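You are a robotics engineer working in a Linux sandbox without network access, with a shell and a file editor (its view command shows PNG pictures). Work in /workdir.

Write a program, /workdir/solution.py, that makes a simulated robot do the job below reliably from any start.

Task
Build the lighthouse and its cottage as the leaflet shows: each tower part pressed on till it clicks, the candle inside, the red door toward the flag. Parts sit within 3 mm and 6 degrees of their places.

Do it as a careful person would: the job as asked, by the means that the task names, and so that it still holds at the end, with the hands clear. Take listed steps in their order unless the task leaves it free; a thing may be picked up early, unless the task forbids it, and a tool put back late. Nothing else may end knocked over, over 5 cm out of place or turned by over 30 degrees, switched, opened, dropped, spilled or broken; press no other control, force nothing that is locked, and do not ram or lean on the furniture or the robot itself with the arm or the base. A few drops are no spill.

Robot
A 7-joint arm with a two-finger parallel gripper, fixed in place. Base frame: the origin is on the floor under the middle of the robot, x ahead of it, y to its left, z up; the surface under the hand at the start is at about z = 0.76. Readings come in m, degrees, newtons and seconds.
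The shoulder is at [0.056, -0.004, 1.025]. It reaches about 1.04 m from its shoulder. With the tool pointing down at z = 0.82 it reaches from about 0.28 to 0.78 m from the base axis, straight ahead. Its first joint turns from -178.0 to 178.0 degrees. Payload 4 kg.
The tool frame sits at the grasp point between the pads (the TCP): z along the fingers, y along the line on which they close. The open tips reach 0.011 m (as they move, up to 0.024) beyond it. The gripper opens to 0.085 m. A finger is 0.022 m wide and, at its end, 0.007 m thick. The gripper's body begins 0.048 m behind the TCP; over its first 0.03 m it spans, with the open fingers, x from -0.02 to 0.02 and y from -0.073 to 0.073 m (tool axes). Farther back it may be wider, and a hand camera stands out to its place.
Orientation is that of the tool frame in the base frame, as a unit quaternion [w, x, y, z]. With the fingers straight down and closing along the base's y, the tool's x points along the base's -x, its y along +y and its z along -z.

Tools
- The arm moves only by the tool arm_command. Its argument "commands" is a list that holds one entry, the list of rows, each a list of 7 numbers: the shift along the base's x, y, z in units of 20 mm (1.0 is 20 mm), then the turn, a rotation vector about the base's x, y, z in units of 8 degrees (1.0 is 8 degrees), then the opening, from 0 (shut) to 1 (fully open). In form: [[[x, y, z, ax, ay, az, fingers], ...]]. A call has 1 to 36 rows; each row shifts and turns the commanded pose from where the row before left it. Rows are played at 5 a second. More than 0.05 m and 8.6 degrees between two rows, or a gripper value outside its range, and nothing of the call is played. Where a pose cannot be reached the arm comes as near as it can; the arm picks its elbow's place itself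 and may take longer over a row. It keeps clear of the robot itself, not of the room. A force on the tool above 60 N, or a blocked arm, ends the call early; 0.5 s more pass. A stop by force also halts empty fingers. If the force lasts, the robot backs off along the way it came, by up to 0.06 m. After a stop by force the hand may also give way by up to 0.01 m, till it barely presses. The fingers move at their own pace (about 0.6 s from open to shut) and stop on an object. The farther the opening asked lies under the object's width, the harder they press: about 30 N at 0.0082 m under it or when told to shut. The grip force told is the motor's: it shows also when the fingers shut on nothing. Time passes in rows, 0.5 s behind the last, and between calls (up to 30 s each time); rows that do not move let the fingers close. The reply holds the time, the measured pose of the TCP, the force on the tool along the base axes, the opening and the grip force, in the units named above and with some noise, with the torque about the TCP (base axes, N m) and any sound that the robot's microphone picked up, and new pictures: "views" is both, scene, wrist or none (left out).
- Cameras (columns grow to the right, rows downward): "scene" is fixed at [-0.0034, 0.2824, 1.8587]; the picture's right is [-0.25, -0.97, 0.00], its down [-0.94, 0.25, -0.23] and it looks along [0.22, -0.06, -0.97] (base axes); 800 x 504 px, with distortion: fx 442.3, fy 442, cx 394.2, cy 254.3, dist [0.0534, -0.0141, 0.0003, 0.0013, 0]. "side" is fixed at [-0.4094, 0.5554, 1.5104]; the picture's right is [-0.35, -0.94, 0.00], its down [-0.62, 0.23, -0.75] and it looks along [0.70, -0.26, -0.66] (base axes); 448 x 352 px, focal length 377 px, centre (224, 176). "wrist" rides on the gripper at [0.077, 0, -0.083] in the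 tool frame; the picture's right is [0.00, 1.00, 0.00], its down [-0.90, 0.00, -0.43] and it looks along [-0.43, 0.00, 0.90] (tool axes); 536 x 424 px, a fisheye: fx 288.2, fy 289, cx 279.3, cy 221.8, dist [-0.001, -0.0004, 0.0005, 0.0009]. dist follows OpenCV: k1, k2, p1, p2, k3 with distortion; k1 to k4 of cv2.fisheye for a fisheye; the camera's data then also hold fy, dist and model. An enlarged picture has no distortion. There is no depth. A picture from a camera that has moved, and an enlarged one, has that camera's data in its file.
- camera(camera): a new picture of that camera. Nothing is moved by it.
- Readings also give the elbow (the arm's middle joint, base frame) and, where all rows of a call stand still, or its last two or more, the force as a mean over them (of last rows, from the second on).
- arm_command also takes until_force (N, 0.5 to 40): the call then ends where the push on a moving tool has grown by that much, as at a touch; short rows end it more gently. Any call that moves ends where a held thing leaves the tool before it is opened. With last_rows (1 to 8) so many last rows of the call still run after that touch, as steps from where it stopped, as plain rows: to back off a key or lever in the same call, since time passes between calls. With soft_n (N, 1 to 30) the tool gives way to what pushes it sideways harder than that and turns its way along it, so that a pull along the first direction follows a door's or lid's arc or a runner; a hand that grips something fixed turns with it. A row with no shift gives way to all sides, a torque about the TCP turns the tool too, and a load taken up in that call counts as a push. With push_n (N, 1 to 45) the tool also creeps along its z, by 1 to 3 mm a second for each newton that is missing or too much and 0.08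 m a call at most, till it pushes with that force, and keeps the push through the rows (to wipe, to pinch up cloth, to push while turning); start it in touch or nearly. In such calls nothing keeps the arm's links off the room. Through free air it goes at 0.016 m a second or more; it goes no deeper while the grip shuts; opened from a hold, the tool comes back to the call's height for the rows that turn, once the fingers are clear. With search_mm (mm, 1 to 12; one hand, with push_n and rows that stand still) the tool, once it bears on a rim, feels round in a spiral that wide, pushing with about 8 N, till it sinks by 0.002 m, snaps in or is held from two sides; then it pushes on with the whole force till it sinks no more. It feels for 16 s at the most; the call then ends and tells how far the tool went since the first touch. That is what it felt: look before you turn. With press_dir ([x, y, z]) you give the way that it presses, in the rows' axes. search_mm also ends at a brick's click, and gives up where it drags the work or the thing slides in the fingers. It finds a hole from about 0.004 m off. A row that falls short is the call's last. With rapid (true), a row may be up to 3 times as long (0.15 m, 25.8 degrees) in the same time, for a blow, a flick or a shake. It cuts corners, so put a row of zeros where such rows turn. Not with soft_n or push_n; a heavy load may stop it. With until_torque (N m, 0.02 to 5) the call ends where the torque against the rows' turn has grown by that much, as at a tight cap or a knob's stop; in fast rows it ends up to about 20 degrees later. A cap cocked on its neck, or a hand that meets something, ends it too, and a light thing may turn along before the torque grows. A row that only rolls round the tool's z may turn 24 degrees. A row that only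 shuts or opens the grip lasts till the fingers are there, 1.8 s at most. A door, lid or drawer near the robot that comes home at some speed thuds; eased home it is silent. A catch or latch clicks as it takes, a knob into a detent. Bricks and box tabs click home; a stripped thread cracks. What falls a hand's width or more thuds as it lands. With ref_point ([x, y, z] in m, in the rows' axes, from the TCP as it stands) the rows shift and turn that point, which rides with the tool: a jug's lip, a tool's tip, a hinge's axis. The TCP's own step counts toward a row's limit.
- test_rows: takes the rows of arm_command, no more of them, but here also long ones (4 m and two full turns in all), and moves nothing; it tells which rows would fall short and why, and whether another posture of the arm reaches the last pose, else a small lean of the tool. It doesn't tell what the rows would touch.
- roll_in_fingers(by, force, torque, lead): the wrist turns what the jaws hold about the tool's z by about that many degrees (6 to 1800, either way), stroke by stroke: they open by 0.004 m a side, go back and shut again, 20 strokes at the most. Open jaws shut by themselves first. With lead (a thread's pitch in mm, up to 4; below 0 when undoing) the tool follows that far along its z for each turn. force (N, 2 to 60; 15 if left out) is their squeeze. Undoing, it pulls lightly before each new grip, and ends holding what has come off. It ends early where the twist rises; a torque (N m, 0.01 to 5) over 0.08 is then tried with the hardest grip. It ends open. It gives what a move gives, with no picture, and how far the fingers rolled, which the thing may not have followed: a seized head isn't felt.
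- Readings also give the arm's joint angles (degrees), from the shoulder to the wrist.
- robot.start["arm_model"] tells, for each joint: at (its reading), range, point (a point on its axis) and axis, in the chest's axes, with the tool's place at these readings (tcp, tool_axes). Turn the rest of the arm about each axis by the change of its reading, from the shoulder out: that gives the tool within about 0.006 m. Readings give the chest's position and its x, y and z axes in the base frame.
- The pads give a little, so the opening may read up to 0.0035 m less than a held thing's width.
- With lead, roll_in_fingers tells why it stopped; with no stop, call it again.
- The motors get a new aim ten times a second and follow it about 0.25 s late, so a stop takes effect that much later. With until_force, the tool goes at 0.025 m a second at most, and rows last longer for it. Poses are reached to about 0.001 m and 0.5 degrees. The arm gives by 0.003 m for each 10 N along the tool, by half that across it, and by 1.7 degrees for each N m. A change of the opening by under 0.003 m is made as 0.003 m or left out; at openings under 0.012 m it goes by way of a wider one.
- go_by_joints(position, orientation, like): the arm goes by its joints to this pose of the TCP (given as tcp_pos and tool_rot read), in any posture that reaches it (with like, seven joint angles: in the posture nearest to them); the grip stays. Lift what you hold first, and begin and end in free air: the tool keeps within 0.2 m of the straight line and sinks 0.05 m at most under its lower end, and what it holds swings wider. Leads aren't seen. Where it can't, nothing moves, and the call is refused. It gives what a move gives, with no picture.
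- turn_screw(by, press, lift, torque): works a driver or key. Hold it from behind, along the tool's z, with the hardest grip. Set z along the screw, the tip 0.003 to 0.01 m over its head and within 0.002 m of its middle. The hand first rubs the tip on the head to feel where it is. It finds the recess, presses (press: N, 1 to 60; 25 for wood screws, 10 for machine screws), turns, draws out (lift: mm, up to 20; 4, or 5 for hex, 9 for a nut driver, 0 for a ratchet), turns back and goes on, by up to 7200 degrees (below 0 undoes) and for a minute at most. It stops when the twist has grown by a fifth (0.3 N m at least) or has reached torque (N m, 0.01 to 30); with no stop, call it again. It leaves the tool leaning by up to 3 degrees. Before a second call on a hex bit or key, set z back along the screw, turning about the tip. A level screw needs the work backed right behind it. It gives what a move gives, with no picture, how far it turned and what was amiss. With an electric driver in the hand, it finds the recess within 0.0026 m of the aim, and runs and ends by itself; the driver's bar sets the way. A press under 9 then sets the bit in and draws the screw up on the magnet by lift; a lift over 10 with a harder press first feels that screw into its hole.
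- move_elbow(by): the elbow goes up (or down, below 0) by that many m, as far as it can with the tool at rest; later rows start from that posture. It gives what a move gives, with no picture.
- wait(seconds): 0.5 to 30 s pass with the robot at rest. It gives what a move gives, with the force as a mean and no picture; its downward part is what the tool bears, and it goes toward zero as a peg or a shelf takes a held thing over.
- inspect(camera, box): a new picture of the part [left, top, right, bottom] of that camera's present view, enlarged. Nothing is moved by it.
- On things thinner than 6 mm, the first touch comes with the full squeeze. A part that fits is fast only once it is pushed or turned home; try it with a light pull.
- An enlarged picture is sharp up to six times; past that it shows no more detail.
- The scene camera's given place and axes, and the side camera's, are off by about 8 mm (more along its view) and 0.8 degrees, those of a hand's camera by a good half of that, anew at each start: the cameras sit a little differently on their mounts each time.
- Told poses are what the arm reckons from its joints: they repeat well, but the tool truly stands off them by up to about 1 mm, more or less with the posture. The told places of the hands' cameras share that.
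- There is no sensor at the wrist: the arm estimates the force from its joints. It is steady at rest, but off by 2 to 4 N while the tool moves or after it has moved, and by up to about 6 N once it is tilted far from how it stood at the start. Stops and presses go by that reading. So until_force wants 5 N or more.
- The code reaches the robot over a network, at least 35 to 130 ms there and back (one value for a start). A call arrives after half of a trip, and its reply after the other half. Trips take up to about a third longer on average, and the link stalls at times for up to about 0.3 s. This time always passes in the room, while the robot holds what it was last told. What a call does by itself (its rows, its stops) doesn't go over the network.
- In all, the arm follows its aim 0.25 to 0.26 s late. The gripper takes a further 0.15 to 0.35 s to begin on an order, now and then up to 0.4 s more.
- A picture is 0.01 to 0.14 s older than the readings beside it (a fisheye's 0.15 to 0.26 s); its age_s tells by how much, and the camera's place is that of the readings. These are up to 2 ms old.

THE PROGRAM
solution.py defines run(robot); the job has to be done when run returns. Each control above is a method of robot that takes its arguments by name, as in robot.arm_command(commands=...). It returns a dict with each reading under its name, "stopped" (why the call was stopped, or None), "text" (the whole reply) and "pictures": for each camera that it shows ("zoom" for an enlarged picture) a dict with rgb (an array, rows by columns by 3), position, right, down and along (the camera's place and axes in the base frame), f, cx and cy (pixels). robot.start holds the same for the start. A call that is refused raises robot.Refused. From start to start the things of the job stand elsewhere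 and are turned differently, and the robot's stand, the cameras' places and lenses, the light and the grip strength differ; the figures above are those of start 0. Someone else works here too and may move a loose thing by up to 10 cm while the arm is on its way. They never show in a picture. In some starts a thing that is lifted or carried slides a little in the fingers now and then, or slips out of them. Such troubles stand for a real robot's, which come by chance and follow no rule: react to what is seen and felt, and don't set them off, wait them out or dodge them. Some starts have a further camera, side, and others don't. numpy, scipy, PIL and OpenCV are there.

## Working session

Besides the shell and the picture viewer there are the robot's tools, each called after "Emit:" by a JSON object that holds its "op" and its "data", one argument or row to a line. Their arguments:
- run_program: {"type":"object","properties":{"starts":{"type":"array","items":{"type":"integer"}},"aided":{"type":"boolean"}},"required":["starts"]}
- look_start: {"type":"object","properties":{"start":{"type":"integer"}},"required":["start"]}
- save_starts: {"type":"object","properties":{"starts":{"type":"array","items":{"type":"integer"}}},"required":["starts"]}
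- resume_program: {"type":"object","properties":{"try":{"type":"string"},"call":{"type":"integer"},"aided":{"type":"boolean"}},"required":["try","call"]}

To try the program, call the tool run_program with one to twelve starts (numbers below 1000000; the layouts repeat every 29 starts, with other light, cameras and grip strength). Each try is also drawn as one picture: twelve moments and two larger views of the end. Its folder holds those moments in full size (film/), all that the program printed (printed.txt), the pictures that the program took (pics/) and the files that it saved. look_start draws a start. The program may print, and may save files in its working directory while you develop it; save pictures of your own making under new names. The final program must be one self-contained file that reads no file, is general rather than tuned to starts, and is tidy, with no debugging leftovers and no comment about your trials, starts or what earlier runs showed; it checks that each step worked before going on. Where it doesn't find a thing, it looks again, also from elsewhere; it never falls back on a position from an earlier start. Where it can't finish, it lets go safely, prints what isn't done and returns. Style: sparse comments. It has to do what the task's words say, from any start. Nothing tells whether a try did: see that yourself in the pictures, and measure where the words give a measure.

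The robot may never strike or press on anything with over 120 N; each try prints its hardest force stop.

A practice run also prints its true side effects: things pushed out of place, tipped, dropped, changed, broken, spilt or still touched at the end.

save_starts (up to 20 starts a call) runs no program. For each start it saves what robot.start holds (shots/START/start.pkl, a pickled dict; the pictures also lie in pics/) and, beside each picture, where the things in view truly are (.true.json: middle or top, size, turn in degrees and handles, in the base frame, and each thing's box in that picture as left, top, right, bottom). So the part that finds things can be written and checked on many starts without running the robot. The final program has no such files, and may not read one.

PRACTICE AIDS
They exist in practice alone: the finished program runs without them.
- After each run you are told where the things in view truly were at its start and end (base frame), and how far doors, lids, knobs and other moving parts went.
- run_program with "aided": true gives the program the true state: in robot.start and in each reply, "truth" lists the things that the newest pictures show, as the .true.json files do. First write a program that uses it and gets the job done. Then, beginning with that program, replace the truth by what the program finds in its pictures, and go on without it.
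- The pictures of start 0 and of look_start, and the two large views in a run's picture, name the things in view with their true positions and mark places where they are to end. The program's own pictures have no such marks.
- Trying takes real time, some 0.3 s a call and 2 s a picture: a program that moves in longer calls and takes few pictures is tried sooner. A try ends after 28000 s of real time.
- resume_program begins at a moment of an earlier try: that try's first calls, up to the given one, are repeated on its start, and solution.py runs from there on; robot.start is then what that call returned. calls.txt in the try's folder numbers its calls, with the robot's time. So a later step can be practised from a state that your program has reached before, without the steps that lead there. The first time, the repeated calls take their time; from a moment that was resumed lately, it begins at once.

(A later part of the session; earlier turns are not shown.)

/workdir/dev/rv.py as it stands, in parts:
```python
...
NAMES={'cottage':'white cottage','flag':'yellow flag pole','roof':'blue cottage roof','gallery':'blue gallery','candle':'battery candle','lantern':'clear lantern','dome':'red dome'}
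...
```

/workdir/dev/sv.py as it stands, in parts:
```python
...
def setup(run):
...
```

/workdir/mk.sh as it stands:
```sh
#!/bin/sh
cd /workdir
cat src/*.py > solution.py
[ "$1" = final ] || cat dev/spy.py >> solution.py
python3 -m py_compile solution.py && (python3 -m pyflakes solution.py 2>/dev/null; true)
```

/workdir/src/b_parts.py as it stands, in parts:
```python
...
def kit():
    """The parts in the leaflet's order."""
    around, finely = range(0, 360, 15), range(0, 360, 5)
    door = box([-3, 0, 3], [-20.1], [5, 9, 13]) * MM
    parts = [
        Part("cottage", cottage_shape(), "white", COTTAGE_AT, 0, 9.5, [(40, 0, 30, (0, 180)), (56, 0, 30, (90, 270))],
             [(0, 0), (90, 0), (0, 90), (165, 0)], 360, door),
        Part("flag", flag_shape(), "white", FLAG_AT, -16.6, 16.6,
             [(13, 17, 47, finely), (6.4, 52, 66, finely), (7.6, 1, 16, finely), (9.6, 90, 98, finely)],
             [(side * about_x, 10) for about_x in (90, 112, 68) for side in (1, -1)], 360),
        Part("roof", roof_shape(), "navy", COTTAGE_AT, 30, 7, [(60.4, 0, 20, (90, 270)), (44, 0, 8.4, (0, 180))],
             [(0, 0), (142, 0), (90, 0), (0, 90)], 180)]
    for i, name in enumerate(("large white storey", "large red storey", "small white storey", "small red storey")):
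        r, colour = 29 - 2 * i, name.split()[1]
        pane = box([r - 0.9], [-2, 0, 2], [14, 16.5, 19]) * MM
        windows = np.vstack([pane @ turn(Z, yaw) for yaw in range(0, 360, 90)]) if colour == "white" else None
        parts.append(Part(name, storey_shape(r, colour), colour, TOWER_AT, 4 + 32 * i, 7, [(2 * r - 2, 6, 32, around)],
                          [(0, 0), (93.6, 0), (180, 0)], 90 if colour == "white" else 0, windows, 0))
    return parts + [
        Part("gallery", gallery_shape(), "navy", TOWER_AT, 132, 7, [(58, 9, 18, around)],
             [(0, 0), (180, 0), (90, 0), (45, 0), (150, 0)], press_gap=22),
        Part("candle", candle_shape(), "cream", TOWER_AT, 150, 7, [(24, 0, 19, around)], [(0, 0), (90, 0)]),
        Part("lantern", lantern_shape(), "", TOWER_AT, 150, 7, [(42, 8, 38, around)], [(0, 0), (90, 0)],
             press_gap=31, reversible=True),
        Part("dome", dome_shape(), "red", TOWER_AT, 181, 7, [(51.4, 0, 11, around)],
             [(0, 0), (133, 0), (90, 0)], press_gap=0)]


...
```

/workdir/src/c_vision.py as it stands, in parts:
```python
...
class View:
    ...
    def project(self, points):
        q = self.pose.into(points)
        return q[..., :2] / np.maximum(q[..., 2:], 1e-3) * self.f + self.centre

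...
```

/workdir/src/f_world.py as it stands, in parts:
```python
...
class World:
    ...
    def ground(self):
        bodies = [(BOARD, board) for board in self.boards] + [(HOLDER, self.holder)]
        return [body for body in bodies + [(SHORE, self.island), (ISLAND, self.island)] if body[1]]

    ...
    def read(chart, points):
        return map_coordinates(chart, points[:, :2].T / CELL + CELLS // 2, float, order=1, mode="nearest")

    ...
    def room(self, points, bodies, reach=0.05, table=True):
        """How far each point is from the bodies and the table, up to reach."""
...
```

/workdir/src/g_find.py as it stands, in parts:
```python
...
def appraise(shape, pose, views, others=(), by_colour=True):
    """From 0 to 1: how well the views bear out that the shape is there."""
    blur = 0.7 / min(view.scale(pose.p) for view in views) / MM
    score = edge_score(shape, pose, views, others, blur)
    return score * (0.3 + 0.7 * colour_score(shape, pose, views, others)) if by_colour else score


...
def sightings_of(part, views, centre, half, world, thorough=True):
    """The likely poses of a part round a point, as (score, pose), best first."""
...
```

```bash
cd /workdir && cat dev/sv.py && python3 dev/sv.py 053_start2054 flag 2>&1 | tail -30; cat src/f_world.py; sed -n 1,247p src/c_vision.py
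```

```text
exec(open('/workdir/dev/rv.py').read())
def setup(run):
    R=Run(run); ns=sorted(R.L); S=[n for n in ns[:20] if 'survey' in R.L[n]['who'] and 'views_of' in R.L[n]['who']]
    W=[n for n in ns[:20] if n<S[0] and 'look_wide' in R.L[n]['who']][-1]
    T=R.truth(S[-1]); i=T['rocky island']; w=World(); w.move_island(Pose(turn(Z,i['yaw']),[*i['centre'][:2],.79]))
    if not np.any(R.cast): R.cast=np.median([R.view(n).cast_by('grass',w.island(LAWN)) for n in ns[:12] if 'gauge' in R.L[n]['who']],0)
    sc=Scout(None,None,w); w.map_table([R.view(W)]); scenes=[]
    for a,b in zip(S[::2],S[1::2]):
        V=[R.view(a),R.view(b)]
        c=min([T[k] for k in T if k.endswith('board')],key=lambda t:np.linalg.norm(V[0].project(np.array([t['centre']]))[0]-V[0].size/2))
        p=np.array([*c['centre'][:2],.76]); sc.note_board(V,p,.02,[c['yaw'],c['yaw']+90]); w.map_table(V); scenes.append((V,p,SCAN))
    return R,T,w,scenes
if __name__=='__main__' and len(sys.argv)>1:
  for run,name in zip(sys.argv[1::2],sys.argv[2::2]):
    R,T,w,scenes=setup(run); p=[p for p in w.parts if p.name==name][0]; t=T[NAMES.get(name,name)]; c=np.array(t['centre'])
    take_stock([q for q in w.parts if q is not p and not q.shape.clear],scenes,w)
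    print(run,t,'open',w.open_table(c[None]),w.read(w.clutter,c[None])*1e3)
    for th in (False,True):
        for sc in scenes:
            print(th,*['%.2f d%.0f cl%.0f t%.0f |'%(s,1e3*np.linalg.norm(q(p.shape.middle)-c),1e3*w.read(w.clutter,q(p.shape.skin)).mean(),angle(q.R[:,2],Z)) for s,q in sightings_of(p,*sc,w,th)[:5]])
053_start2054 {'name': 'yellow flag pole', 'centre': [0.799, 0.201, 0.776], 'size': [0.04, 0.013, 0.099], 'yaw': -174.0, 'tilt': 90, 'foot_top_z': [0.757, 0.795]} open [ True] [59.7]
False 0.26 d296 cl32 t88 | 0.25 d286 cl10 t90 | 0.23 d8 cl51 t92 | 0.21 d256 cl16 t103 | 0.17 d252 cl21 t92 |
False 0.25 d633 cl0 t88 | 0.24 d618 cl-4 t95 | 0.23 d649 cl-8 t103 | 0.22 d631 cl0 t90 | 0.17 d623 cl0 t89 |
True 0.26 d296 cl32 t89 | 0.25 d286 cl10 t90 | 0.21 d256 cl16 t103 | 0.15 d296 cl31 t80 | 0.14 d287 cl32 t89 |
True 0.25 d633 cl0 t88 | 0.24 d618 cl-4 t95 | 0.23 d649 cl-8 t103 | 0.22 d631 cl0 t90 | 0.16 d862 cl-21 t83 |


# ---------------------------------------------------------------- the table

CELL, CELLS = 0.01, 241


class World:
    """What is known of the table and the things on it."""

    def __init__(self):
        self.table, self.parts = 0.76, kit()
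        self.island, self.holder, self.boards = None, None, []
        self.places = grid(Z * self.table, CELL * (CELLS // 2 + 0.1), CELL)
        self.cloth, self.bare = np.zeros((2, CELLS * CELLS), bool)
        self.top, self.clutter = np.ones((CELLS, CELLS), np.uint8), np.ones((CELLS, CELLS))

    def ground(self):
        bodies = [(BOARD, board) for board in self.boards] + [(HOLDER, self.holder)]
        return [body for body in bodies + [(SHORE, self.island), (ISLAND, self.island)] if body[1]]

    def things(self, without=None):
        return [(part.shape, part.pose) for part in self.parts if part.pose and part is not without]

    def bodies(self, without=None):
        return self.ground() + self.things(without)

    def assembly(self):
        """The island with the parts that are in place."""
        return Group([(ISLAND, Pose())] + [(part.shape, part.seat) for part in self.parts if part.placed])

    def move_island(self, pose):
        self.island = Pose(turn(Z, heading(pose.R[:, 0])), pose.p)
        for part in self.parts:
            if part.placed:
                part.pose = self.island @ part.seat

    def misfit(self, part):
        """How far a part is from its seat: sideways, in height, in tilt and in turn."""
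        pose = (self.island @ part.seat).inv() @ part.pose
        yaw = wrap(heading(pose.R[:, 0]), part.period) if part.period else 0
        shift = pose.p + (pose.R[:, 2] - Z) * part.shape.middle[2]
        return np.linalg.norm(shift[:2]), shift[2], angle(pose.R[:, 2], Z), abs(yaw)

    def at_seat(self, part):
        return np.linalg.norm(part.pose.p - self.island(part.seat.p)) < 0.02 and angle(part.pose.R[:, 2], Z) < 30

    def in_tower(self, part):
        return part.at == TOWER_AT and self.at_seat(part)

    def floor(self, points):
        """The likely height of the ground under each point."""
        on_island = SHORE.distance(self.island.into(points) * [1, 1, 0] - Z * MM) < 0
        return self.table + np.where(on_island, GRASS, 0.7 * BOARD_TOP)

    def map_table(self, views):
        """Finds the cloth's extent, and the large patches that show no cloth, wood or grass: the other things."""
        places = self.places
        for view in views:
            cloth, wood, grass = (view.tint(hue, places) > 0.6 for hue in ("cloth", "wood", "grass"))
            seen = cloth | wood | grass
            seen[seen] = ~view.covered(places[seen])
            self.cloth, self.bare = self.cloth | (seen & cloth), self.bare | seen
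        self.bare |= self.room(places + Z * 0.006, self.ground(), 0.005) < 0.004
        cloth, strange = (cv2.medianBlur(m.reshape(CELLS, CELLS).astype(np.uint8), 3) for m in (self.cloth, ~self.bare))
        self.top = cv2.fillConvexPoly(0 * cloth, cv2.convexHull(cv2.findNonZero(cloth)), 1)
        middle = places[self.top.ravel() > 0].mean(0)
        in_front = (places - middle) @ unit(level(middle)) < 0
        strange &= self.top | ~in_front.reshape(CELLS, CELLS)
        large = cv2.morphologyEx(strange, cv2.MORPH_OPEN, np.ones((7, 7)))
        for _ in range(3):
            large = strange & cv2.dilate(large, np.ones((3, 3)))
        outside, inside = (cv2.distanceTransform(m, cv2.DIST_L2, 5) for m in (1 - large, large))
        self.clutter = np.minimum(outside - inside + large - 0.5, CELLS) * CELL

    @staticmethod
    def read(chart, points):
        return map_coordinates(chart, points[:, :2].T / CELL + CELLS // 2, float, order=1, mode="nearest")

    def clear_of_clutter(self, points):
        """How far each point is from the other things on the table, which are low or lean back."""
        height = points[:, 2] - self.table
        return np.maximum(self.read(self.clutter, points) + 0.5 * np.maximum(height - 0.08, 0), height - 0.3)

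    def open_table(self, points):
        near_top = cv2.dilate(self.top, np.ones((3, 3)))
        return (self.read(near_top, points) > 0.5) & (self.read(self.clutter, points) > -0.02)

    def room(self, points, bodies, reach=0.05, table=True):
        """How far each point is from the bodies and the table, up to reach."""
        room = np.minimum(points[:, 2] - self.table, reach) if table else np.full(len(points), reach)
        for shape, pose in bodies:
            near = np.linalg.norm(points - pose(shape.middle), axis=1) < shape.radius + reach
            if near.any():
                room[near] = np.minimum(room[near], shape.distance(pose.into(points[near])))
        return room


# ---------------------------------------------------------------- seeing

# log(red / green), log(blue / green) and how far a shade may stray from them
HUES = {"grass": (-0.25, -0.69, 0.26), "cloth": (-1.1, 0.67, 0.55), "wood": (0.21, -0.45, 0.2),
        "white": (0.03, -0.08, 0.15), "cream": (0.1, -0.3, 0.18), "red": (1.3, -0.15, 0.65),
        "navy": (-0.1, 0.45, 0.3), "yellow": (0.27, -1.3, 0.55)}
BINS = 8


def percent(shares):
    return np.rint(100 * shares).astype(np.int8)


class View:
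    """An undistorted picture with the place of its camera and, for the hand camera, of the tool."""

    def __init__(self, picture, cast=0.0):
        self.rgb, self.cast = picture["rgb"], cast
        self.size = np.array(self.rgb.shape[1::-1])
        self.f, self.centre = picture["f"], np.array([picture["cx"], picture["cy"]])
        self.told = Pose(np.stack([picture[k] for k in ("right", "down", "along")], 1), picture["position"])
        self.pose, self.tool, self.gap = self.told, None, None
        lab = cv2.GaussianBlur(cv2.cvtColor(self.rgb.astype(np.float32) / 255, cv2.COLOR_RGB2Lab), (0, 0), 0.9)
        self.gx, self.gy = cv2.Sobel(lab, -1, 1, 0, scale=1 / 8), cv2.Sobel(lab, -1, 0, 1, scale=1 / 8)
        self.noise = float(np.median(np.sqrt((self.gx ** 2 + self.gy ** 2).sum(2))))

    def hues(self):
        logs = np.log(cv2.GaussianBlur(self.rgb.astype(np.float32), (0, 0), 1) + 8)
        return logs[..., ::2] - logs[..., 1:2]

    def cast_by(self, colour, points):
        """How far the camera's hues are off, going by points of a known colour."""
        return np.median(self.hues()[self.pixels(points[~self.covered(points)])], 0) - HUES[colour][:2]

    def tints(self):
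        """How well each pixel suits each colour, in per cent and in the order of HUES."""
        red, blue = (self.hues() - np.float32(self.cast)).transpose(2, 0, 1)
        return np.stack([percent(np.exp(-(((red - u) ** 2 + (blue - v) ** 2) / spread ** 2) ** 2))
                         for u, v, spread in HUES.values()])

    def strokes(self):
        """The strength of edges at each pixel, in per cent, by their direction."""
        xx, xy, yy = ((a * b).sum(2) for a, b in ((self.gx, self.gx), (self.gx, self.gy), (self.gy, self.gy)))
        across = [np.sqrt(np.abs(xx * c * c + 2 * xy * c * s + yy * s * s))
                  for c, s, _ in circle(2 * BINS)[:BINS].tolist()]
        return np.stack([percent(self.strength(across[i], across[i - BINS // 2])) for i in range(BINS)])

    def layers(self, reach):
        """Strokes spread over reach pixels, then the tints; the picture's rim stands for what is unseen."""
        disc = cv2.getStructuringElement(cv2.MORPH_ELLIPSE, (2 * int(0.6 * reach + 0.5) + 1,) * 2)
        spread = [cv2.GaussianBlur(cv2.dilate(s / np.float32(100), disc), (0, 0), 0.5 * reach) for s in self.strokes]
        common = 0.5 * sum(spread) / BINS
        layers = np.stack([*(percent(s - common) for s in spread), *self.tints])
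        layers[:, [0, -1]] = layers[:, :, [0, -1]] = 20
        return layers

    def pixels(self, points):
        """Rows and columns, kept inside the picture."""
        uv = np.clip(self.project(points) + 0.5, 0, self.size - 1).astype(int)
        return uv[..., 1], uv[..., 0]

    def tint(self, colour, points):
        return self.tints[list(HUES).index(colour)][self.pixels(points)] / 100 * self.holds(self.project(points))

    def correct(self, mount):
        self.pose = self.tool @ mount @ self.tool.inv() @ self.told

    def project(self, points):
        q = self.pose.into(points)
        return q[..., :2] / np.maximum(q[..., 2:], 1e-3) * self.f + self.centre

    def holds(self, uv, margin=3):
        return ((uv > margin) & (uv < self.size - 1 - margin)).all(-1)

    def scale(self, point):
        """Pixels to a metre at that point."""
        return self.f / np.linalg.norm(point - self.pose.p)

    def covered(self, points, others=()):
        hidden = ~self.holds(self.project(points))
        bodies = list(others) + ([(hand(self.gap), self.tool)] if self.tool else [])
        for shape, pose in bodies:
            hidden |= shape.hides(pose.into(points), pose.into(self.pose.p), -0.3 * MM)
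        return hidden

    def contrast(self, uv, normals):
        """How steeply the colour changes across and along each line."""
        where = uv.astype(np.float32)
        gx, gy = (cv2.remap(g, where, None, cv2.INTER_LINEAR) for g in (self.gx, self.gy))
        nx, ny = normals[..., :1], normals[..., 1:]
        return np.linalg.norm(gx * nx + gy * ny, axis=-1), np.linalg.norm(gy * nx - gx * ny, axis=-1)

    def strength(self, across, lengthwise):
        net = np.maximum(across - 2 * lengthwise - 1.5 * self.noise, 0)
        return net / (net + 2)

    def edges_near(self, uv, normals, reach):
        steps = np.arange(-reach - 1, reach + 2)
        across, lengthwise = self.contrast(uv[:, None] + steps[:, None] * normals[:, None], normals[:, None])
        before, here, after = across[:, :-2], across[:, 1:-1], across[:, 2:]
        fine = 0.5 * (before - after) / np.minimum(before - 2 * here + after, -1e-6)
        peak = (here > before) & (here >= after)
        return steps[1:-1] + fine.clip(-0.5, 0.5), self.strength(here, lengthwise[:, 1:-1]) * peak


@functools.lru_cache(maxsize=None)
def some(count, most):
    return np.random.default_rng(0).permutation(count)[:most]


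def facing_edges(shape, pose, view, most=None):
    """The edge points on the camera's side of a shape, with their normals in the picture."""
    eye = pose.into(view.pose.p)
    points, tangents = shape.edges(eye)
    if most:
        points, tangents = (a[some(len(a), most)] for a in (points, tangents))
    seen = ~shape.hides(points, eye)
    points, tangents = pose(points[seen]), tangents[seen] @ pose.R.T
    return points, unit(view.project(points + 1e-4 * tangents) - view.project(points))[:, ::-1] * [1, -1]


def facing_skin(shape, pose, view, most):
    """The coloured points on the camera's side of a shape, with their places in HUES."""
    painted = np.flatnonzero(shape.colours != "")
    painted = painted[some(len(painted), most)]
    painted = painted[~shape.hides(shape.skin[painted], pose.into(view.pose.p))]
    return pose(shape.skin[painted]), np.array([list(HUES).index(c) for c in shape.colours[painted]], int)


def in_sight(shape, pose, view, others=()):
    """The share of a shape's near side that the view shows."""
    points = facing_edges(shape, pose, view, 200)[0]
    return float(np.mean(~view.covered(points, others))) if len(points) else 0.0


def trace(shape, pose, view, others=()):
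    """The edge points of a shape that the view should show, with their pixels and normals."""
    points, normals = facing_edges(shape, pose, view)
    seen = ~view.covered(points, others)
    return points[seen], view.project(points[seen]), normals[seen]


class Match:
    """The picture's edges near those of a placed shape, and how they shift as the shape moves."""

    def __init__(self, shape, pose, view, blur, others=()):
        self.view = view
        self.points, uv, normals = trace(shape, pose, view, others)
        self.blur = max(0.8, blur * view.scale(pose.p))
        self.offsets = self.strengths = np.zeros((0, 1))
        if len(uv):
            self.offsets, self.strengths = view.edges_near(uv, normals, int(3 * self.blur) + 1)
        q = view.pose.into(self.points)
        self.pull = np.c_[normals, -(normals * q[:, :2]).sum(1) / q[:, 2]] * view.f / q[:, 2:] @ view.pose.R.T

    def jacobian(self, about):
        return np.c_[np.cross(self.points - about, self.pull), self.pull]

    def pair(self, moved=0.0):
        """For each point the offset of its likely edge, and the trust in it."""
        near = self.strengths * np.exp(-0.5 * ((self.offsets - np.reshape(moved, (-1, 1))) / self.blur) ** 2)
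        total = near.sum(1)
        return (near * self.offsets).sum(1) / (total + 1e-9), total / (total + 0.1)


def solve(matches, jacobians, stiffness, offset):
    """The step that lays the shapes' edges on the pictures' edges, held back by a prior."""
    step = np.zeros(len(offset))
    for _ in range(4):
        H, b = np.diag(stiffness), -stiffness * offset
        for match, J in zip(matches, jacobians):
            aim, trust = match.pair(J @ step)
            weighted = J.T * trust * 0.2 / match.blur ** 2
            H, b = H + weighted @ J, b + weighted @ aim
        step = np.linalg.solve(H, b)
    return step


def stiffness_of(tilt, yaw, shift, rise):
    return 1 / np.array([*np.radians([tilt, tilt, yaw]), shift * MM, shift * MM, rise * MM]) ** 2


FREE = stiffness_of(15, 15, 10, 10)
FLAT = stiffness_of(0.01, 10, 10, 1)


def fit(shape, pose, views, blurs, stiffness=FREE, others=()):
    """Refines a pose from coarse to fine; blurs are in mm."""
    start = pose
    for blur in blurs:
        about = pose(shape.middle)
        matches = [Match(shape, pose, view, blur * MM, others) for view in views]
        offset = np.r_[rotvec(pose.R @ start.R.T), about - start(shape.middle)]
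        step = solve(matches, [m.jacobian(about) for m in matches], stiffness, offset)
        pose = pose.turned(spin(step[:3]), about).shifted(step[3:])
    return pose


def edge_score(shape, pose, views, others=(), blur=0.6):
    trust = np.concatenate([Match(shape, pose, view, blur * MM, others).pair()[1] for view in views])
    return float(trust.sum() / (len(trust) + 5))


def colour_score(shape, pose, views, others=()):
    suits = []
    for view in views:
        points, hues = facing_skin(shape, pose, view, 400)
        suits += list(view.tints[(hues, *view.pixels(points))][~view.covered(points, others)] / 100)
    return float(np.mean(suits)) if suits else 1.0


def standing(shape, R):
    """The pose with that turn whose lowest point is at height 0 and whose axis has its middle over the origin."""
    return Pose(R, -level(R[:, 2] * shape.middle[2]) - Z * (shape.skin @ R[2]).min())


def search(shape, turns, places, views, reach, tile=0.07):
    """Tries a shape standing in every turn at every place.
    Gives (score, pose), best first: one for each turn and tile of the table."""
    if not len(places):
        return []
    layers = [view.layers(reach * view.scale(places.mean(0))) for view in views]
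    stands = [standing(shape, R) for R in turns]
    tiles = np.unique(np.round((places - places.mean(0))[:, :2] / tile), axis=0, return_inverse=True)[1].ravel()
    found = []
    for group in (places[tiles == i] for i in range(tiles.max() + 1)):
        centre = group.mean(0)
        for stand in stands if len(group) > 4 else ():
            pose, scores = stand.shifted(centre), 0
            for view, layer in zip(views, layers):
                points, normals = facing_edges(shape, pose, view, 130)
                bins = np.round(np.arctan2(normals[:, 1], normals[:, 0]) * BINS / np.pi).astype(int) % BINS
                skin, hues = facing_skin(shape, pose, view, 60)
                weights = np.r_[np.full(len(bins), 1 / (len(bins) + 3)), np.full(len(hues), 0.5 / (len(hues) + 1))]
                rows, columns = view.pixels(np.vstack([points, skin]) + (group - centre)[:, None])
                scores = scores + layer[np.r_[bins, BINS + hues], rows, columns] @ weights / 100
            found.append((scores.max() / len(views), stand.shifted(group[scores.argmax()])))
    return sorted(found, key=lambda f: -f[0])


def grid(centre, half, step):
    steps = np.arange(-int(half / step), int(half / step) + 1) * step
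    return centre + np.stack(np.meshgrid(steps, steps, [0.0], indexing="ij"), -1).reshape(-1, 3)
```

```bash
cd /workdir && cat src/k_job.py
```

```text
# ---------------------------------------------------------------- the job

TRIES = 20


class Builder:
    def __init__(self, robot):
        self.world = World()
        self.arm = Mover(robot, self.world)
        self.scout, self.planner = Scout(robot, self.arm, self.world), Planner(self.world, self.arm.model)
        self.part, self.move, self.grasp = None, None, None

    def holding(self):
        return max(self.move.width - 0.0045, 0.002) < self.arm.gap < self.move.width + 0.004

    def held_pose(self):
        return self.arm.pose @ self.grasp.inv()

    def back_off(self, stance):
        tool = self.arm.pose
        self.arm.follow([tool.shifted(-stance.back * tool.R[:, 2])], 0.012)

    def reach_for(self, part, move):
        """Brings the open fingers round a part, after a last look at it."""
        arm, take, shape, others = self.arm, move.take, part.shape, self.world.things(part)
        part.failed.append(take.tool)
        arm.opening = take.opening
        arm.travel(take.tool.shifted(-take.back * take.tool.R[:, 2]))
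        view = arm.look(part.pose(shape.middle), shape.radius + 0.012)
        seen = fit(shape, part.pose, [view], (1.5, 1, 0.7, 0.5, 0.3), stiffness_of(1, 3, 2, 1), others)
        if in_sight(shape, seen, view, others) > 0.4:
            if appraise(shape, seen, [view], others) < 0.18 or seen.apart(part.pose)[0] > 0.004:
                raise Trouble("it has moved")
            part.pose = fit(shape, seen, part.views + [view], (0.7, 0.5, 0.3), others=others)
        tool = part.pose @ move.grasp
        way = tool.R[:, 2]
        near = tool.shifted(-0.006 * way)
        arm.settle(tool.shifted(-take.back * way), 0.7 * MM)
        if not arm.follow([near], 0.005, until_force=9):
            arm.creep(way, (near.p - arm.pose.p) @ way)
        if arm.pose.apart(near)[0] < 0.003:
            arm.settle(near, 0.6 * MM)
            arm.creep(way, (tool.p - arm.pose.p) @ way)
        if arm.pose.apart(tool)[0] > 0.0035:
            self.back_off(take)
            raise Trouble("the fingers met something")

    def take(self, part, move):
        self.reach_for(part, move)
        arm = self.arm
        arm.grip(0)
        tool = arm.pose
        self.part, self.move = part, move
        self.grasp = Pose(move.grasp.R, part.pose.into(tool.p) - move.grasp.R[:, 1] * (
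            (part.pose.into(tool.p) - move.grasp.p) @ move.grasp.R[:, 1]))
        if not self.holding():
            self.let_go(move.take)
            raise Trouble("the fingers missed it")
        part.handled = True
        part.lose()
        arm.load = self.grasp.into(part.shape.skin[thinned(part.shape.skin, 0.008)])

    def let_go(self, stance):
        """Eases off, opens the fingers and draws back."""
        arm, part = self.arm, self.part
        arm.ease_off()
        part.pose = self.held_pose() if self.holding() else part.pose
        self.part, arm.load = None, arm.load[:0]
        arm.grip(stance.opening)
        self.back_off(stance)

    def check_grasp(self, view):
        """Finds how the part sits in the fingers; it may have slid."""
        if not self.holding():
            raise Trouble("it slipped out")
        shape, guess, tool = self.part.shape, self.held_pose(), self.arm.pose
        fits = [fit(shape, guess, [view], (1.5, 1, 0.7, 0.5, 0.3, 0.2), stiffness_of(1, 2, 2, 2))]
        if appraise(shape, fits[0], [view]) < 0.4:
            for x, z, degrees in itertools.product((0, -0.005, 0.005), (0, 0.005, 0.01), (0, -12, 12)):
                start = guess.turned(turn(tool.R[:, 1], degrees), tool.p).shifted(tool.R @ [x, 0, z])
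                fits.append(fit(shape, start, [view], (2, 1.5, 1, 0.7, 0.5, 0.3, 0.2), stiffness_of(4, 4, 3, 3)))
        score, pose = max(((appraise(shape, pose, [view]), pose) for pose in fits), key=lambda f: f[0])
        if score < 0.15:
            raise Trouble("it sits askew in the fingers")
        self.grasp = pose.inv() @ tool

    def look_at_load(self):
        view = self.arm.look(self.held_pose()(self.part.shape.middle), self.part.shape.radius + 0.012)
        self.check_grasp(view)
        return view

    def lift(self):
        if not self.arm.follow([self.arm.pose.shifted(Z * 0.025)], 0.008) or not self.holding():
            raise Trouble("it slipped out")

    def hover(self, tool, aside):
        """Carries the part to a pose beside another, or as little above it as keeps the way between them clear."""
        for _ in range(12):
            if self.arm.berth([tool.shifted(aside * share) for share in (0, 0.5, 1)]) > 0.012:
                break
            tool = tool.shifted(Z * 0.008)
        self.arm.travel(tool.shifted(aside))

    def set_down(self, target, stance):
        """Lowers the part on to the table or a board till that bears it."""
        arm = self.arm
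        arm.travel((target @ self.grasp).shifted(Z * 0.02))
        arm.creep(-Z, 0.023)
        self.let_go(stance)

    def restage(self, part, move):
        self.take(part, move)
        self.lift()
        self.arm.travel(move.leave.tool.shifted(Z * 0.03))
        self.look_at_load()
        self.set_down(move.target, move.leave)
        part.staged, part.failed = True, []

    def line_up(self, seat):
        """Brings the part just over its seat, given in the island's frame; gives the tool's pose when it is home."""
        arm, world, part = self.arm, self.world, self.part
        for _ in range(3):
            home = world.island @ seat @ self.grasp
            self.hover(home.shifted(Z * (part.entry + HOVER)), -0.05 * part.stands * unit(level(home.R[:, 0])))
            view = arm.look(world.island(seat.p + Z * part.entry), 0.075)
            if not self.scout.check_island(view, [(part.shape, self.held_pose())]):
                continue
            self.look_at_load()
            over = (world.island @ seat @ self.grasp).shifted(Z * (part.entry + 0.005))
            above = Pose(over.R, level(over.p) + Z * arm.pose.p[2])
            if not (arm.follow([above]) and arm.follow([over], 0.005, until_force=9)):
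                raise Trouble("it met something over its seat")
            self.look_at_load()
            home = world.island @ seat @ self.grasp
            arm.settle(home.shifted(Z * (part.entry + 0.004)))
            return home
        raise Trouble("the island keeps moving")

    def slide_on(self, home):
        """Lowers the part on to its seat, feeling for the way in where it catches; tells whether it went on."""
        arm, entry = self.arm, self.part.entry
        for caught in (False, True) * 3:
            height = arm.pose.p[2] - home.p[2]
            if height < 0.43 * entry:
                break
            if not caught:
                arm.creep(-Z, height + 0.003)
            elif height > entry + 0.004 or not self.holding() or not arm.feel_for_hole():
                break
        return arm.pose.p[2] - home.p[2] < 0.43 * entry

    def fit_on(self, part, move):
        """Carries a part to its seat. A slanted view misjudges distance, so later tries aim nearer and farther."""
        arm, seat = self.arm, self.world.island.inv() @ move.target
        slant = level(move.leave.tool.R[:, 2]) @ self.world.island.R
        self.take(part, move)
        self.lift()
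        for beyond in (0, -0.002, 0.002):
            if self.slide_on(self.line_up(seat.shifted(slant * beyond))):
                break
            arm.ease_off()
            arm.follow([arm.pose.shifted(Z * 0.02)], 0.005)
        else:
            raise Trouble("it does not go on")
        self.let_go(move.leave)
        part.pose, part.failed, part.presses = self.world.island @ seat, [], 0

    def press(self, part):
        """Presses on a seated part's top, harder each time, till it clicks."""
        arm, stance = self.arm, self.planner.pressing(part)
        if not stance:
            raise Trouble("the fingers cannot get on to it")
        wanted = 1 + sum(other.clicked for other in self.world.parts if other is not part)
        arm.opening, top = stance.opening, stance.tool
        arm.travel(top.shifted(Z * stance.back))
        if arm.follow([top.shifted(Z * 0.008)], 0.008, until_force=9):
            arm.settle(top.shifted(Z * 0.008))
        arm.creep(-Z, arm.pose.p[2] - top.p[2] + 0.006)
        touched = abs(arm.pose.p[2] - top.p[2]) < 0.004
        if not touched:
            arm.ease_off()
        if not (touched and arm.bear_down(wanted, 40)):
            arm.grip(min(stance.opening, 0.011))
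        arm.follow([arm.pose.shifted(Z * stance.back)], 0.012)
        if not touched:
            raise Trouble("its top is not where it should be")
        part.presses += 1
        if part.presses > 1:
            self.mend(wanted)
        part.clicked = arm.snaps >= wanted

    def mend(self, wanted):
        """A joint lower down that has sprung open shuts only when its own part is pushed."""
        arm = self.arm
        for part in self.world.parts:
            if not part.clicked or arm.snaps >= wanted:
                continue
            self.scout.check_island(*self.scout.views_of(self.world.island.p, 0.14, CLOSE_UP[:1]))
            if stance := self.planner.flanking(part):
                arm.opening, tool = stance.opening, stance.tool
                arm.travel(tool.shifted(-stance.back * tool.R[:, 2]))
                if arm.follow([tool], 0.005, until_force=9):
                    arm.settle(tool)
                    arm.grip(0)
                    arm.bear_down(wanted, 30)
                    arm.grip(stance.opening)
                self.back_off(stance)

    def bring(self, part):
        """Puts a part on its seat or, if the hand cannot do that in one go, lays it ready on a board."""
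        planner, staged = self.planner, part.staged
        part.staged = False
        if move := not staged and planner.to_seat(part, 4 if part.stands else 5.5):
            self.fit_on(part, move)
        elif move := not staged and planner.to_board(part, 14):
            self.restage(part, move)
        elif move := planner.to_seat(part, 10):
            self.fit_on(part, move)
        elif move := planner.to_board(part, 24):
            self.restage(part, move)
        else:
            raise Trouble("the fingers cannot get round it")

    def turn_flag(self, part):
        """Turns the standing flag till the pennant points as in the leaflet. It may spin as the fingers shut."""
        arm, world = self.arm, self.world
        target = Pose(world.island.R, part.pose.p)
        part.pose = Pose(turn(Z, heading(part.pose.R[:, 0])), part.pose.p)
        move = self.planner.move(part, [(target, 0)], 0, 14)
        if not move:
            raise Trouble("the fingers cannot get round it")
        self.take(part, move)
        for _ in range(3):
            tool, guess = arm.pose, self.held_pose()
            view = arm.look(guess(Z * 0.065), 0.05)
            score, seen = max(sightings_at_seat(part, guess, [view], world), key=lambda f: f[0])
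            if score > 0.25:
                self.grasp = Pose(turn(Z, heading(seen.R[:, 0])), guess.p).inv() @ tool
            planned = roll_of(move.leave.tool) - roll_of(tool)
            degrees = planned + wrap(heading(target.R[:, 0]) - heading(self.held_pose().R[:, 0]) - planned)
            if abs(degrees) < 1:
                break
            arm.follow([tool.turned(turn(Z, degrees * share), guess.p) for share in np.linspace(0.2, 1, 5)])
        self.let_go(move.leave)

    def attempt(self, part, degrees):
        """Looks at a part and does the next thing that it needs; tells whether no more is to be done to it."""
        if not self.scout.surveyed:
            self.scout.survey()
        self.scout.locate(part)
        aside, above, tilt, yaw = self.world.misfit(part)
        seated = aside < 0.006 and above < (0.004 if part.clicks else 0.003) and tilt < 6
        if not seated or (part.stands and yaw > degrees):
            self.bring(part)
        elif part.clicks:
            self.press(part)
            if part.reversible and part.strayed and not part.clicked:
                # it may have landed on its top, and only its foot clicks
                part.pose = part.upended(part.pose)
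            return part.clicked or part.presses >= 3
        elif yaw > degrees:
            self.turn_flag(part)
        else:
            return True
        return False

    def recover(self):
        """Frees the hand: a part that is still held goes back to where it was taken."""
        part, arm = self.part, self.arm
        if not part:
            return
        arm.grip(0)
        if arm.gap > 0.002:
            try:
                arm.follow([arm.pose.shifted(Z * 0.02)], 0.008)
                return self.set_down(self.move.take.tool @ self.move.grasp.inv(), self.move.take)
            except Trouble:
                arm.grip(0)
        if arm.gap > 0.002:
            arm.follow([arm.pose.shifted(-Z * 0.35)], 0.005, True, until_force=6)
            arm.creep(-Z, 0.012)
        part.last_at = arm.pose.p
        self.let_go(self.move.take)

    def build(self, part):
        """Works at a part till it is seen to be in place."""
        part.placed, troubles = False, []
        for count in range(TRIES):
            try:
                if self.attempt(part, 3 if count < TRIES / 2 else 5):
                    part.placed, part.views = True, []
                    self.world.move_island(self.world.island)
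                    return
            except (Trouble, self.arm.robot.Refused) as trouble:
                self.recover()
                troubles.append(str(trouble))
                if troubles.count(NOWHERE) > 1:
                    break
        raise Trouble(f"the {part.name}: {troubles[-1] if troubles else 'it does not sit right'}")


def run(robot):
    builder = Builder(robot)
    parts = builder.world.parts
    cottage, flag, roof, *tower = parts
    try:
        # the parts that sit loosely are checked again once the hand has worked beside them
        for part in [cottage, flag, cottage, roof, *tower, flag, roof]:
            builder.build(part)
    except Trouble as trouble:
        print(f"Stopped, {trouble}.")
    for part in parts:
        if not part.placed:
            print(f"Not in place: the {part.name}.")
        elif part.clicks and not part.clicked:
            print(f"In place, but not heard to click: the {part.name}.")
    placed = sum(part.placed for part in parts)
    print(f"{placed} of {len(parts)} parts are in place and {builder.arm.snaps} joints have clicked.")
```

```bash
cd /workdir && cp -r src src_bak9 && cat dev/ed.py && python3 - <<'E'
import re
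p='/workdir/src/b_parts.py'
s=open(p).read()
old="""             [(side * about_x, 10) for about_x in (90, 112, 68) for side in (1, -1)], 360),"""
new="""             [(side * about_x, about_y) for about_x, about_y in ((90, 10), (112, 10), (68, 10), (90, -30), (90, -70))
              for side in (1, -1)], 360),"""
assert old in s
open(p,'w').write(s.replace(old,new))
E
grep -n "rests" src/*.py; ./mk.sh; time python3 dev/sv.py 053_start2054 flag
```

```text
def sub(f,a,b,n=1):
    s=open('/workdir/'+f).read(); assert a in s,(f,a); open('/workdir/'+f,'w').write(s.replace(a,b,n))
def between(f,a,b,new):
    s=open('/workdir/'+f).read(); i=s.index(a); j=s.index(b,i) if b else len(s); open('/workdir/'+f,'w').write(s[:i]+new+s[j:])
src/b_parts.py:86:    rests: (tip about x, tip about y) in which it can lie, the usual one first. marks: points of its dark patches.
src/b_parts.py:91:    def __init__(self, name, shape, colour, at, height, entry, bands, rests, period=0, marks=None, press_gap=None,
src/b_parts.py:95:        self.rests = [turn(Y, about_y) @ turn(X, about_x) for about_x, about_y in rests]
src/b_parts.py:97:        self.round, self.stands, self.reversible = period <= 90, rests[0] == (0, 0), reversible
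src/b_parts.py:98:        self.steepest, self.usual = (15, self.rests[:1]) if self.stands else (75, self.rests[:2])
src/b_parts.py:118:        turns = [yaw @ rest for rest in (self.rests if thorough else self.usual) for yaw in yaws]
src/i_plan.py:217:    def resting(self, part, rests, onward, steepest):
src/i_plan.py:222:        for (rank, spot), rest, yaw in itertools.product(enumerate(self.free_spots(part)), rests, range(0, 360, 30)):
053_start2054 {'name': 'yellow flag pole', 'centre': [0.799, 0.201, 0.776], 'size': [0.04, 0.013, 0.099], 'yaw': -174.0, 'tilt': 90, 'foot_top_z': [0.757, 0.795]} open [ True] [59.7]
False 0.26 d296 cl32 t88 | 0.25 d286 cl10 t90 | 0.23 d8 cl51 t92 | 0.21 d256 cl16 t103 | 0.17 d252 cl21 t92 |
False 0.25 d633 cl0 t88 | 0.24 d618 cl-4 t95 | 0.23 d649 cl-8 t103 | 0.22 d631 cl0 t90 | 0.17 d623 cl0 t89 |
True 0.25 d286 cl10 t90 | 0.23 d8 cl51 t92 | 0.19 d278 cl16 t94 | 0.16 d13 cl48 t96 | 0.14 d287 cl32 t89 |
True 0.24 d624 cl-0 t87 | 0.24 d618 cl-4 t95 | 0.24 d660 cl-12 t76 | 0.16 d824 cl-15 t75 | 0.15 d532 cl235 t112 |
real	1m5.231s
user	1m7.683s
sys	0m0.264s
```

```bash
cd /workdir && cat src/i_plan.py
```

```text
# ---------------------------------------------------------------- choosing grasps

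def lack(room, wanted):
    return np.clip(1 - room / wanted, 0, 2) ** 2


@functools.lru_cache(maxsize=None)
def pad_places(width, bottom, top, pitch):
    """Where the TCP may be, in the plane of a band's axis, for the pads to cover it; with a cost, best first."""
    R, tip = DOWN @ turn(Y, pitch), tip_reach(width * MM) / MM
    axis = np.outer(np.linspace(bottom, top, 24), Z)
    step = np.clip((top - bottom) / 8, 1.5, 4)
    across = np.arange(-int(18 / step), int(18 / step) + 1) * step
    places = axis.mean(0) - box(across, [0], tip - np.arange(-10, min(width, 26), 0.9)) @ R.T
    x, _, z = ((axis - places[:, None]) @ R).transpose(2, 0, 1)
    held = np.clip(np.min([11 - np.abs(x), tip - z, z - tip + 36], 0) / 4, 0, 1)
    length = held.mean(1) * (top - bottom)
    off_middle, depth = ((held * a).sum(1) / (held.sum(1) + 1e-9) for a in (x, tip - z))
    cost = 6 / np.clip(length, 0.1, 20) + (off_middle / 9) ** 2 + (depth / 40) ** 2
    order = [i for i in np.argsort(cost) if length[i] > 3.5]
    return places[order] * MM, cost[order]


def pads_clear(part, R, places, width):
    """For each TCP place, whether the pads would shut on nothing wider than the band."""
    skin, tip = part.shape.skin @ R, tip_reach(width * MM)
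    x, _, z = (skin[np.abs(skin[:, 1]) > (width / 2 + 1.2) * MM] - (places @ R)[:, None]).transpose(2, 0, 1)
    return ~((np.abs(x) < 0.0125) & (z < tip + 0.002) & (z > tip - 0.04)).any(1)


def graze(width):
    """How far the finger tips may be aimed into the ground: a thin thing is taken with them brushing it."""
    return Z * 1.8 * MM * (width < 20)


class Grips:
    """All the ways to set the hand round a part, in the part's frame, up to an angle with its axis.

    At an angle of 0 only those are kept from which the camera sees the part's front.
    """

    def __init__(self, part, steepest):
        self.kinds = [(band, pitch, direction) for band in part.bands for direction in band[3]
                      for pitch in range(-165, 181, 15)
                      if abs(pitch) <= steepest and (steepest or abs(wrap(direction)) <= 40)]
        self.turns = np.array([turn(Z, direction) @ DOWN @ turn(Y, pitch) for _, pitch, direction in self.kinds])
        heights = np.array([(band[1] + band[2]) / 2 * MM for band, _, _ in self.kinds])
        self.places = np.outer(heights, Z) - 0.018 * self.turns[:, :, 2]
        self.costs = np.abs(heights - part.shape.middle[2]) / 0.1 + [
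            0.2 * part.bands.index(band) + (band[0] < 10) + part.stands * 0.6 * min(abs(pitch) / 15, 1.5)
            for band, pitch, _ in self.kinds]


grips_of = functools.lru_cache(maxsize=None)(Grips)


class Stance:
    """The hand round a part: its pose, the opening it comes and goes with and how far back it is clear."""

    def __init__(self, tool, opening, back, cost):
        self.tool, self.opening, self.back, self.cost = tool, opening, back, cost


class Move:
    """A way to take a part and set it down at target; grasp is the tool's pose in the part's frame."""

    def __init__(self, grasp, width, take, leave, target, cost):
        self.grasp, self.width, self.take, self.leave, self.target, self.cost = grasp, width, take, leave, target, cost


class Planner:
    def __init__(self, world, model):
        self.world, self.model = world, model

    def unease(self, grips, pose, chosen=slice(None)):
        """A cheap measure of how awkward each grip is for the arm."""
        at = pose(grips.places[chosen])
        x, y, z = np.moveaxis(pose.R @ grips.turns[chosen], -1, 0)
        out = unit(at * [1, 1, 0])
        side = x + x[:, 2:] / (1.001 - z[:, 2:]) * (z - Z)
        roll = np.degrees(np.arccos(np.clip((unit(side) * out).sum(1), -1, 1)))
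        tilt = np.degrees(np.arccos(np.clip(-z[:, 2], -1, 1)))
        stretch = np.linalg.norm(self.model.wrist(at, z), axis=1) - SPAN
        return ((tilt / 50) ** 2 + 99 * (tilt > 68) + (y[:, 2] / 0.4) ** 2 + np.minimum((z * out).sum(1), 0) ** 2
                + roll / 600 + (np.maximum(roll - 80, 0) / 60) ** 2
                + 0.5 * np.maximum(1 + stretch / 0.03, 0) ** 2 + 99 * (stretch > 0.005))

    def tip_costs(self, part, pose, R, places, width):
        """For each TCP place, how tight it is for the finger tips."""
        across = np.outer([-1, 1], np.array([0.5, 5, 10]) + width / 2).ravel()
        tips = box([-11, 0, 11], across, [0]) * MM + Z * tip_reach(width * MM)
        points = pose(places[:, None] + tips @ R.T).reshape(-1, 3)
        room = self.world.room(points + graze(width), self.world.bodies(part), 0.004).reshape(len(places), -1).min(1)
        clear = self.world.clear_of_clutter(points).reshape(len(places), -1).min(1)
        return 0.6 * lack(room, 3 * MM) + 99 * (room < 0) + 4 * lack(clear, 0.012)

    def stance(self, part, pose, grasp, width, rise=0.0):
        """How the hand fits round a part at a pose, or None."""
        world, tool = self.world, pose @ grasp
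        skin = grasp.into(part.shape.skin)
        back = max(tip_reach(width * MM) - skin[np.abs(skin[:, 0]) < 0.02, 2].min() + 0.012, 0.035)
        stack = [other.shape for other in world.parts if other.placed and other.at == part.at]
        beneath = [BOARD, SHORE] + (stack if rise else [])
        low_bodies = [body for body in world.bodies(part) if body[0] in beneath]
        tall_bodies = [body for body in world.bodies(part) if body[0] not in beneath]
        best = None
        for play, price in ((18, 0), (11, 0.15), (6, 0.6)):
            gap = int(min(width + play, OPEN / MM))
            (opened, berth), (shut, shut_berth) = hand_cloud(gap), hand_cloud(int(width))
            sweep = np.vstack([opened - Z * back * share for share in (0, 0.33, 0.67, 1)])
            if world.room(grasp(sweep), [(part.shape, Pose())], 0.002, False).min() < 1.5 * MM:
                continue
            points, berth = tool(np.vstack([sweep, shut])), np.r_[np.tile(berth, 4), shut_berth]
            low = (world.room(points + graze(width), low_bodies, 0.014) - berth).min()
            beside = (world.room(points, tall_bodies, 0.014, False) - berth).min()
            if low < -0.3 * MM or beside < 1.5 * MM:
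                continue
            crowding = (0.3 * lack(low, 2 * MM) + 2 * lack(beside, 7 * MM)
                        + 4 * lack(world.clear_of_clutter(points).min(), 0.012))
            if best is None or price + crowding < best.cost:
                best = Stance(tool, gap * MM, back, price + crowding)
            if crowding < 0.15:
                break
        for shift in (0 * Z, -back * tool.R[:, 2], Z * (rise + 0.02)) if best else ():
            joints = self.model.solve(tool.shifted(shift))
            if joints is None:
                return None
            best.cost += strain(joints) / 3
        return best

    def move(self, part, targets, steepest, limit, rise=0.0):
        """The best Move from the part's pose to one of (pose, cost), or None."""
        grips, pose = grips_of(part, steepest), part.pose
        here = grips.costs + self.unease(grips, pose)
        for tool in part.failed:
            here += 1.2 * (((pose.R @ grips.turns) * tool.R).sum((1, 2)) > 2.9)
        chosen = np.flatnonzero(here < limit)
        if not targets or not len(chosen):
            return None
        totals = here[chosen, None] + np.array([cost + self.unease(grips, at, chosen) for at, cost in targets]).T
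        best = None
        for n in np.argsort(totals.min(1)):
            (band, pitch, direction), R, total = grips.kinds[chosen[n]], grips.turns[chosen[n]], totals[n]
            places, costs = pad_places(*band[:3], pitch)
            if total.min() + costs[0] > limit:
                continue
            places = places @ turn(Z, direction).T
            tight, takes = self.tip_costs(part, pose, R, places, band[0]), {}
            usable = tight < 99
            usable[usable] = pads_clear(part, R, places[usable], band[0])
            places, costs, tight = places[usable], costs[usable], tight[usable]
            for k in np.argsort(total)[:6] if len(places) else ():
                if total[k] + costs[0] + 0.05 > limit:
                    break
                target = targets[k][0]
                tighter = np.maximum(tight, self.tip_costs(part, target, R, places, band[0]))
                i = np.argmin(costs + tighter)
                grasp, cost = Pose(R, places[i]), total[k] + costs[i] + 99 * (tighter[i] >= 99)
                if cost + 0.05 > limit:
                    continue
                if i not in takes:
                    takes[i] = self.stance(part, pose, grasp, band[0])
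                if not takes[i] or cost + takes[i].cost + 0.05 > limit:
                    break
                leave = self.stance(part, target, grasp, band[0], rise)
                if leave and cost + takes[i].cost + leave.cost < limit:
                    limit = cost + takes[i].cost + leave.cost
                    best = Move(grasp, band[0] * MM, takes[i], leave, target, limit)
        return best

    def seats(self, part):
        """The flag may go in at any turn, to be set right afterwards."""
        return [(self.world.island @ part.seat @ Pose(turn(Z, yaw)), 0 if part.stands or not yaw else 0.6)
                for yaw in range(0, 360, part.stands and part.period or 15)]

    def to_seat(self, part, limit):
        return self.move(part, self.seats(part), part.steepest, limit, part.entry + HOVER)

    def pressing(self, part):
        """How the finger tips can bear on the top of a seated part, or None."""
        world, gap = self.world, part.press_gap
        skin, stances = part.shape.skin, []
        top, flat = part.pose(Z * skin[:, 2].max()), skin[skin[:, 2] > skin[:, 2].max() - MM, 0].max() > 0.005
        others = [(other.shape, other.pose) for other in world.parts if other.pose and not world.in_tower(other)]
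        for tilt, roll in itertools.product((0, 8, 16, 24, 32), range(-90, 91, 30)):
            R = hand_turn(-Z, roll, top) @ turn(Y, tilt)
            tool = Pose(R, top - R @ [-0.011 * bool(tilt and flat), 0, tip_reach(gap * MM)])
            joints, room = self.model.solve(tool.shifted(Z * 0.03)), world.room(tool(hand_cloud(gap)[0]), others).min()
            if joints is not None and room > 0.003:
                cost = tilt / 16 + abs(roll) / 300 + strain(joints) + 2 * lack(room, 0.015)
                stances.append(Stance(tool, gap * MM, 0.03, cost))
        return min(stances, key=lambda stance: stance.cost, default=None)

    def flanking(self, part):
        """How the hand can take a part of the tower from the side, or None."""
        width, bottom, top, directions = part.bands[0]
        turns = [turn(Z, direction) @ DOWN @ turn(Y, pitch) for direction in directions for pitch in (62, 72)]
        grasps = [Pose(R, Z * (bottom + top) / 2 * MM - R[:, 2] * (tip_reach(width * MM) - 0.012)) for R in turns]
        stances = filter(None, [self.stance(part, part.pose, grasp, width, 0.01) for grasp in grasps])
        return min(stances, key=lambda stance: stance.cost + abs(roll_of(stance.tool)) / 150, default=None)

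    def free_spots(self, part):
        """Up to three roomy places on the boards."""
        world = self.world
        places = np.reshape([board(grid(0 * Z, 0.091, 0.015)) for board in world.boards], (-1, 3))
        room = world.room(places + Z * 0.015, [b for b in world.bodies(part) if b[0] is not BOARD], 0.08, False)
        cost = -room + 0.3 * np.maximum(np.abs(np.linalg.norm(places[:, :2], axis=1) - 0.6) - 0.08, 0)
        cost += 0.04 * np.linalg.norm(places - part.pose.p, axis=1)
        spots = []
        for place in places[np.argsort(cost)]:
            if len(spots) < 3 and all(np.linalg.norm(place - spot) > 0.06 for spot in spots):
                spots.append(place)
        return spots

    def resting(self, part, rests, onward, steepest):
        """Poses clear of other things on a board, each with the cost of going on from it to one of onward."""
        others = [body for body in self.world.bodies(part) if body[0] is not BOARD]
        shape, grips, targets = part.shape, grips_of(part, steepest), []
        then = grips.costs + np.min([cost + self.unease(grips, at) for at, cost in onward], 0)
        for (rank, spot), rest, yaw in itertools.product(enumerate(self.free_spots(part)), rests, range(0, 360, 30)):
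            pose = standing(shape, turn(Z, yaw) @ rest).shifted(spot)
            if self.world.room(pose(shape.skin[some(len(shape.skin), 150)]), others, 0.02, False).min() > 0.012:
                targets.append((pose, 0.2 * rank + (then + self.unease(grips, pose)).min()))
        return [(pose, 2 * (cost - min(cost for _, cost in targets))) for pose, cost in targets]

    def to_board(self, part, limit):
        """The best Move to a place and turn on a board from which the part is easier to take, or None.
        An overturned part may be left leaning, to tip on to its foot, or else on its side."""
        ready = self.resting(part, part.usual, self.seats(part), part.steepest)
        move = self.move(part, ready, 180, limit)
        for lean in (40, 90) if ready and part.stands and angle(part.pose.R[:, 2], Z) > 60 else ():
            leans = [turn(X, lean) @ turn(Z, yaw) for yaw in range(0, 360, 30 if part.round else 90)]
            move = move or self.move(part, self.resting(part, leans, ready, 180), 180, limit)
        return move
```

```bash
cd /workdir && cat > /tmp/q.py <<'E'
import sys
sys.argv=sys.argv[:1]
exec(open('/workdir/dev/sv.py').read())
R,T,w,scenes=setup('053_start2054'); p=w.parts[1]; c=np.array(T[NAMES.get('flag','flag')]['centre'])
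print(w.boards[0].p,w.boards[1].p,w.holder and w.holder.p)
for sc in scenes[:1]:
    V=sc[0]
    for s,q in sightings_of(p,V,c*[1,1,0]+Z*.769,0.021,w,True)[:8]:
        sk=q(p.shape.skin); room=w.room(sk,w.ground())
        print('%.2f d%.0f'%(s,1e3*np.linalg.norm(q(p.shape.middle)-c)),'app %.2f'%appraise(p.shape,q,V),'room %.1f'%(room.min()*1e3),'minz %.4f'%sk[:,2].min(),np.round(q.R[:,0],2),np.round(q.R[:,2],2),np.round(q.p,4))
    for i,v in enumerate(V):
        uv=v.project(c[None])[0].astype(int)
        im=v.rgb[max(uv[1]-70,0):uv[1]+70,max(uv[0]-70,0):uv[0]+70]
        cv2.imwrite('/tmp/c%d.png'%i,cv2.resize(im[...,::-1],(560,560),interpolation=cv2.INTER_CUBIC))
    cv2.imwrite('pics/a.png',np.hstack([cv2.imread('/tmp/c%d.png'%i) for i in range(2)]))
E
python3 /tmp/q.py
```

```text
[0.6 0.2 0.8] [0.2 0.7 0.8] [0.7 0.2 0.8]
0.23 d8 app 0.39 room -6.7 minz 0.7533 [-0.7 -0.1  0.7] [ 0.1 -1.  -0. ] [0.8 0.3 0.8]
0.23 d8 app 0.39 room -6.9 minz 0.7531 [-0.7 -0.1  0.7] [ 0.1 -1.  -0. ] [0.8 0.3 0.8]
0.23 d8 app 0.38 room -6.9 minz 0.7531 [-0.7 -0.1  0.7] [ 0.1 -1.  -0. ] [0.8 0.3 0.8]
0.23 d8 app 0.38 room -6.9 minz 0.7531 [-0.7 -0.1  0.7] [ 0.1 -1.  -0. ] [0.8 0.3 0.8]
0.16 d13 app 0.32 room -13.5 minz 0.7465 [-0.3 -0.1  0.9] [ 0.1 -1.  -0.1] [0.8 0.3 0.8]
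0.15 d34 app 0.30 room -9.0 minz 0.7510 [1.  0.1 0.1] [ 0.1 -1.  -0. ] [0.8 0.3 0.8]
0.14 d30 app 0.28 room -8.7 minz 0.7513 [0.9 0.1 0.4] [ 0.1 -1.  -0. ] [0.8 0.3 0.8]
0.14 d35 app 0.27 room -10.3 minz 0.7497 [1.  0.1 0.1] [ 0.1 -1.   0. ] [0.8 0.2 0.8]
```

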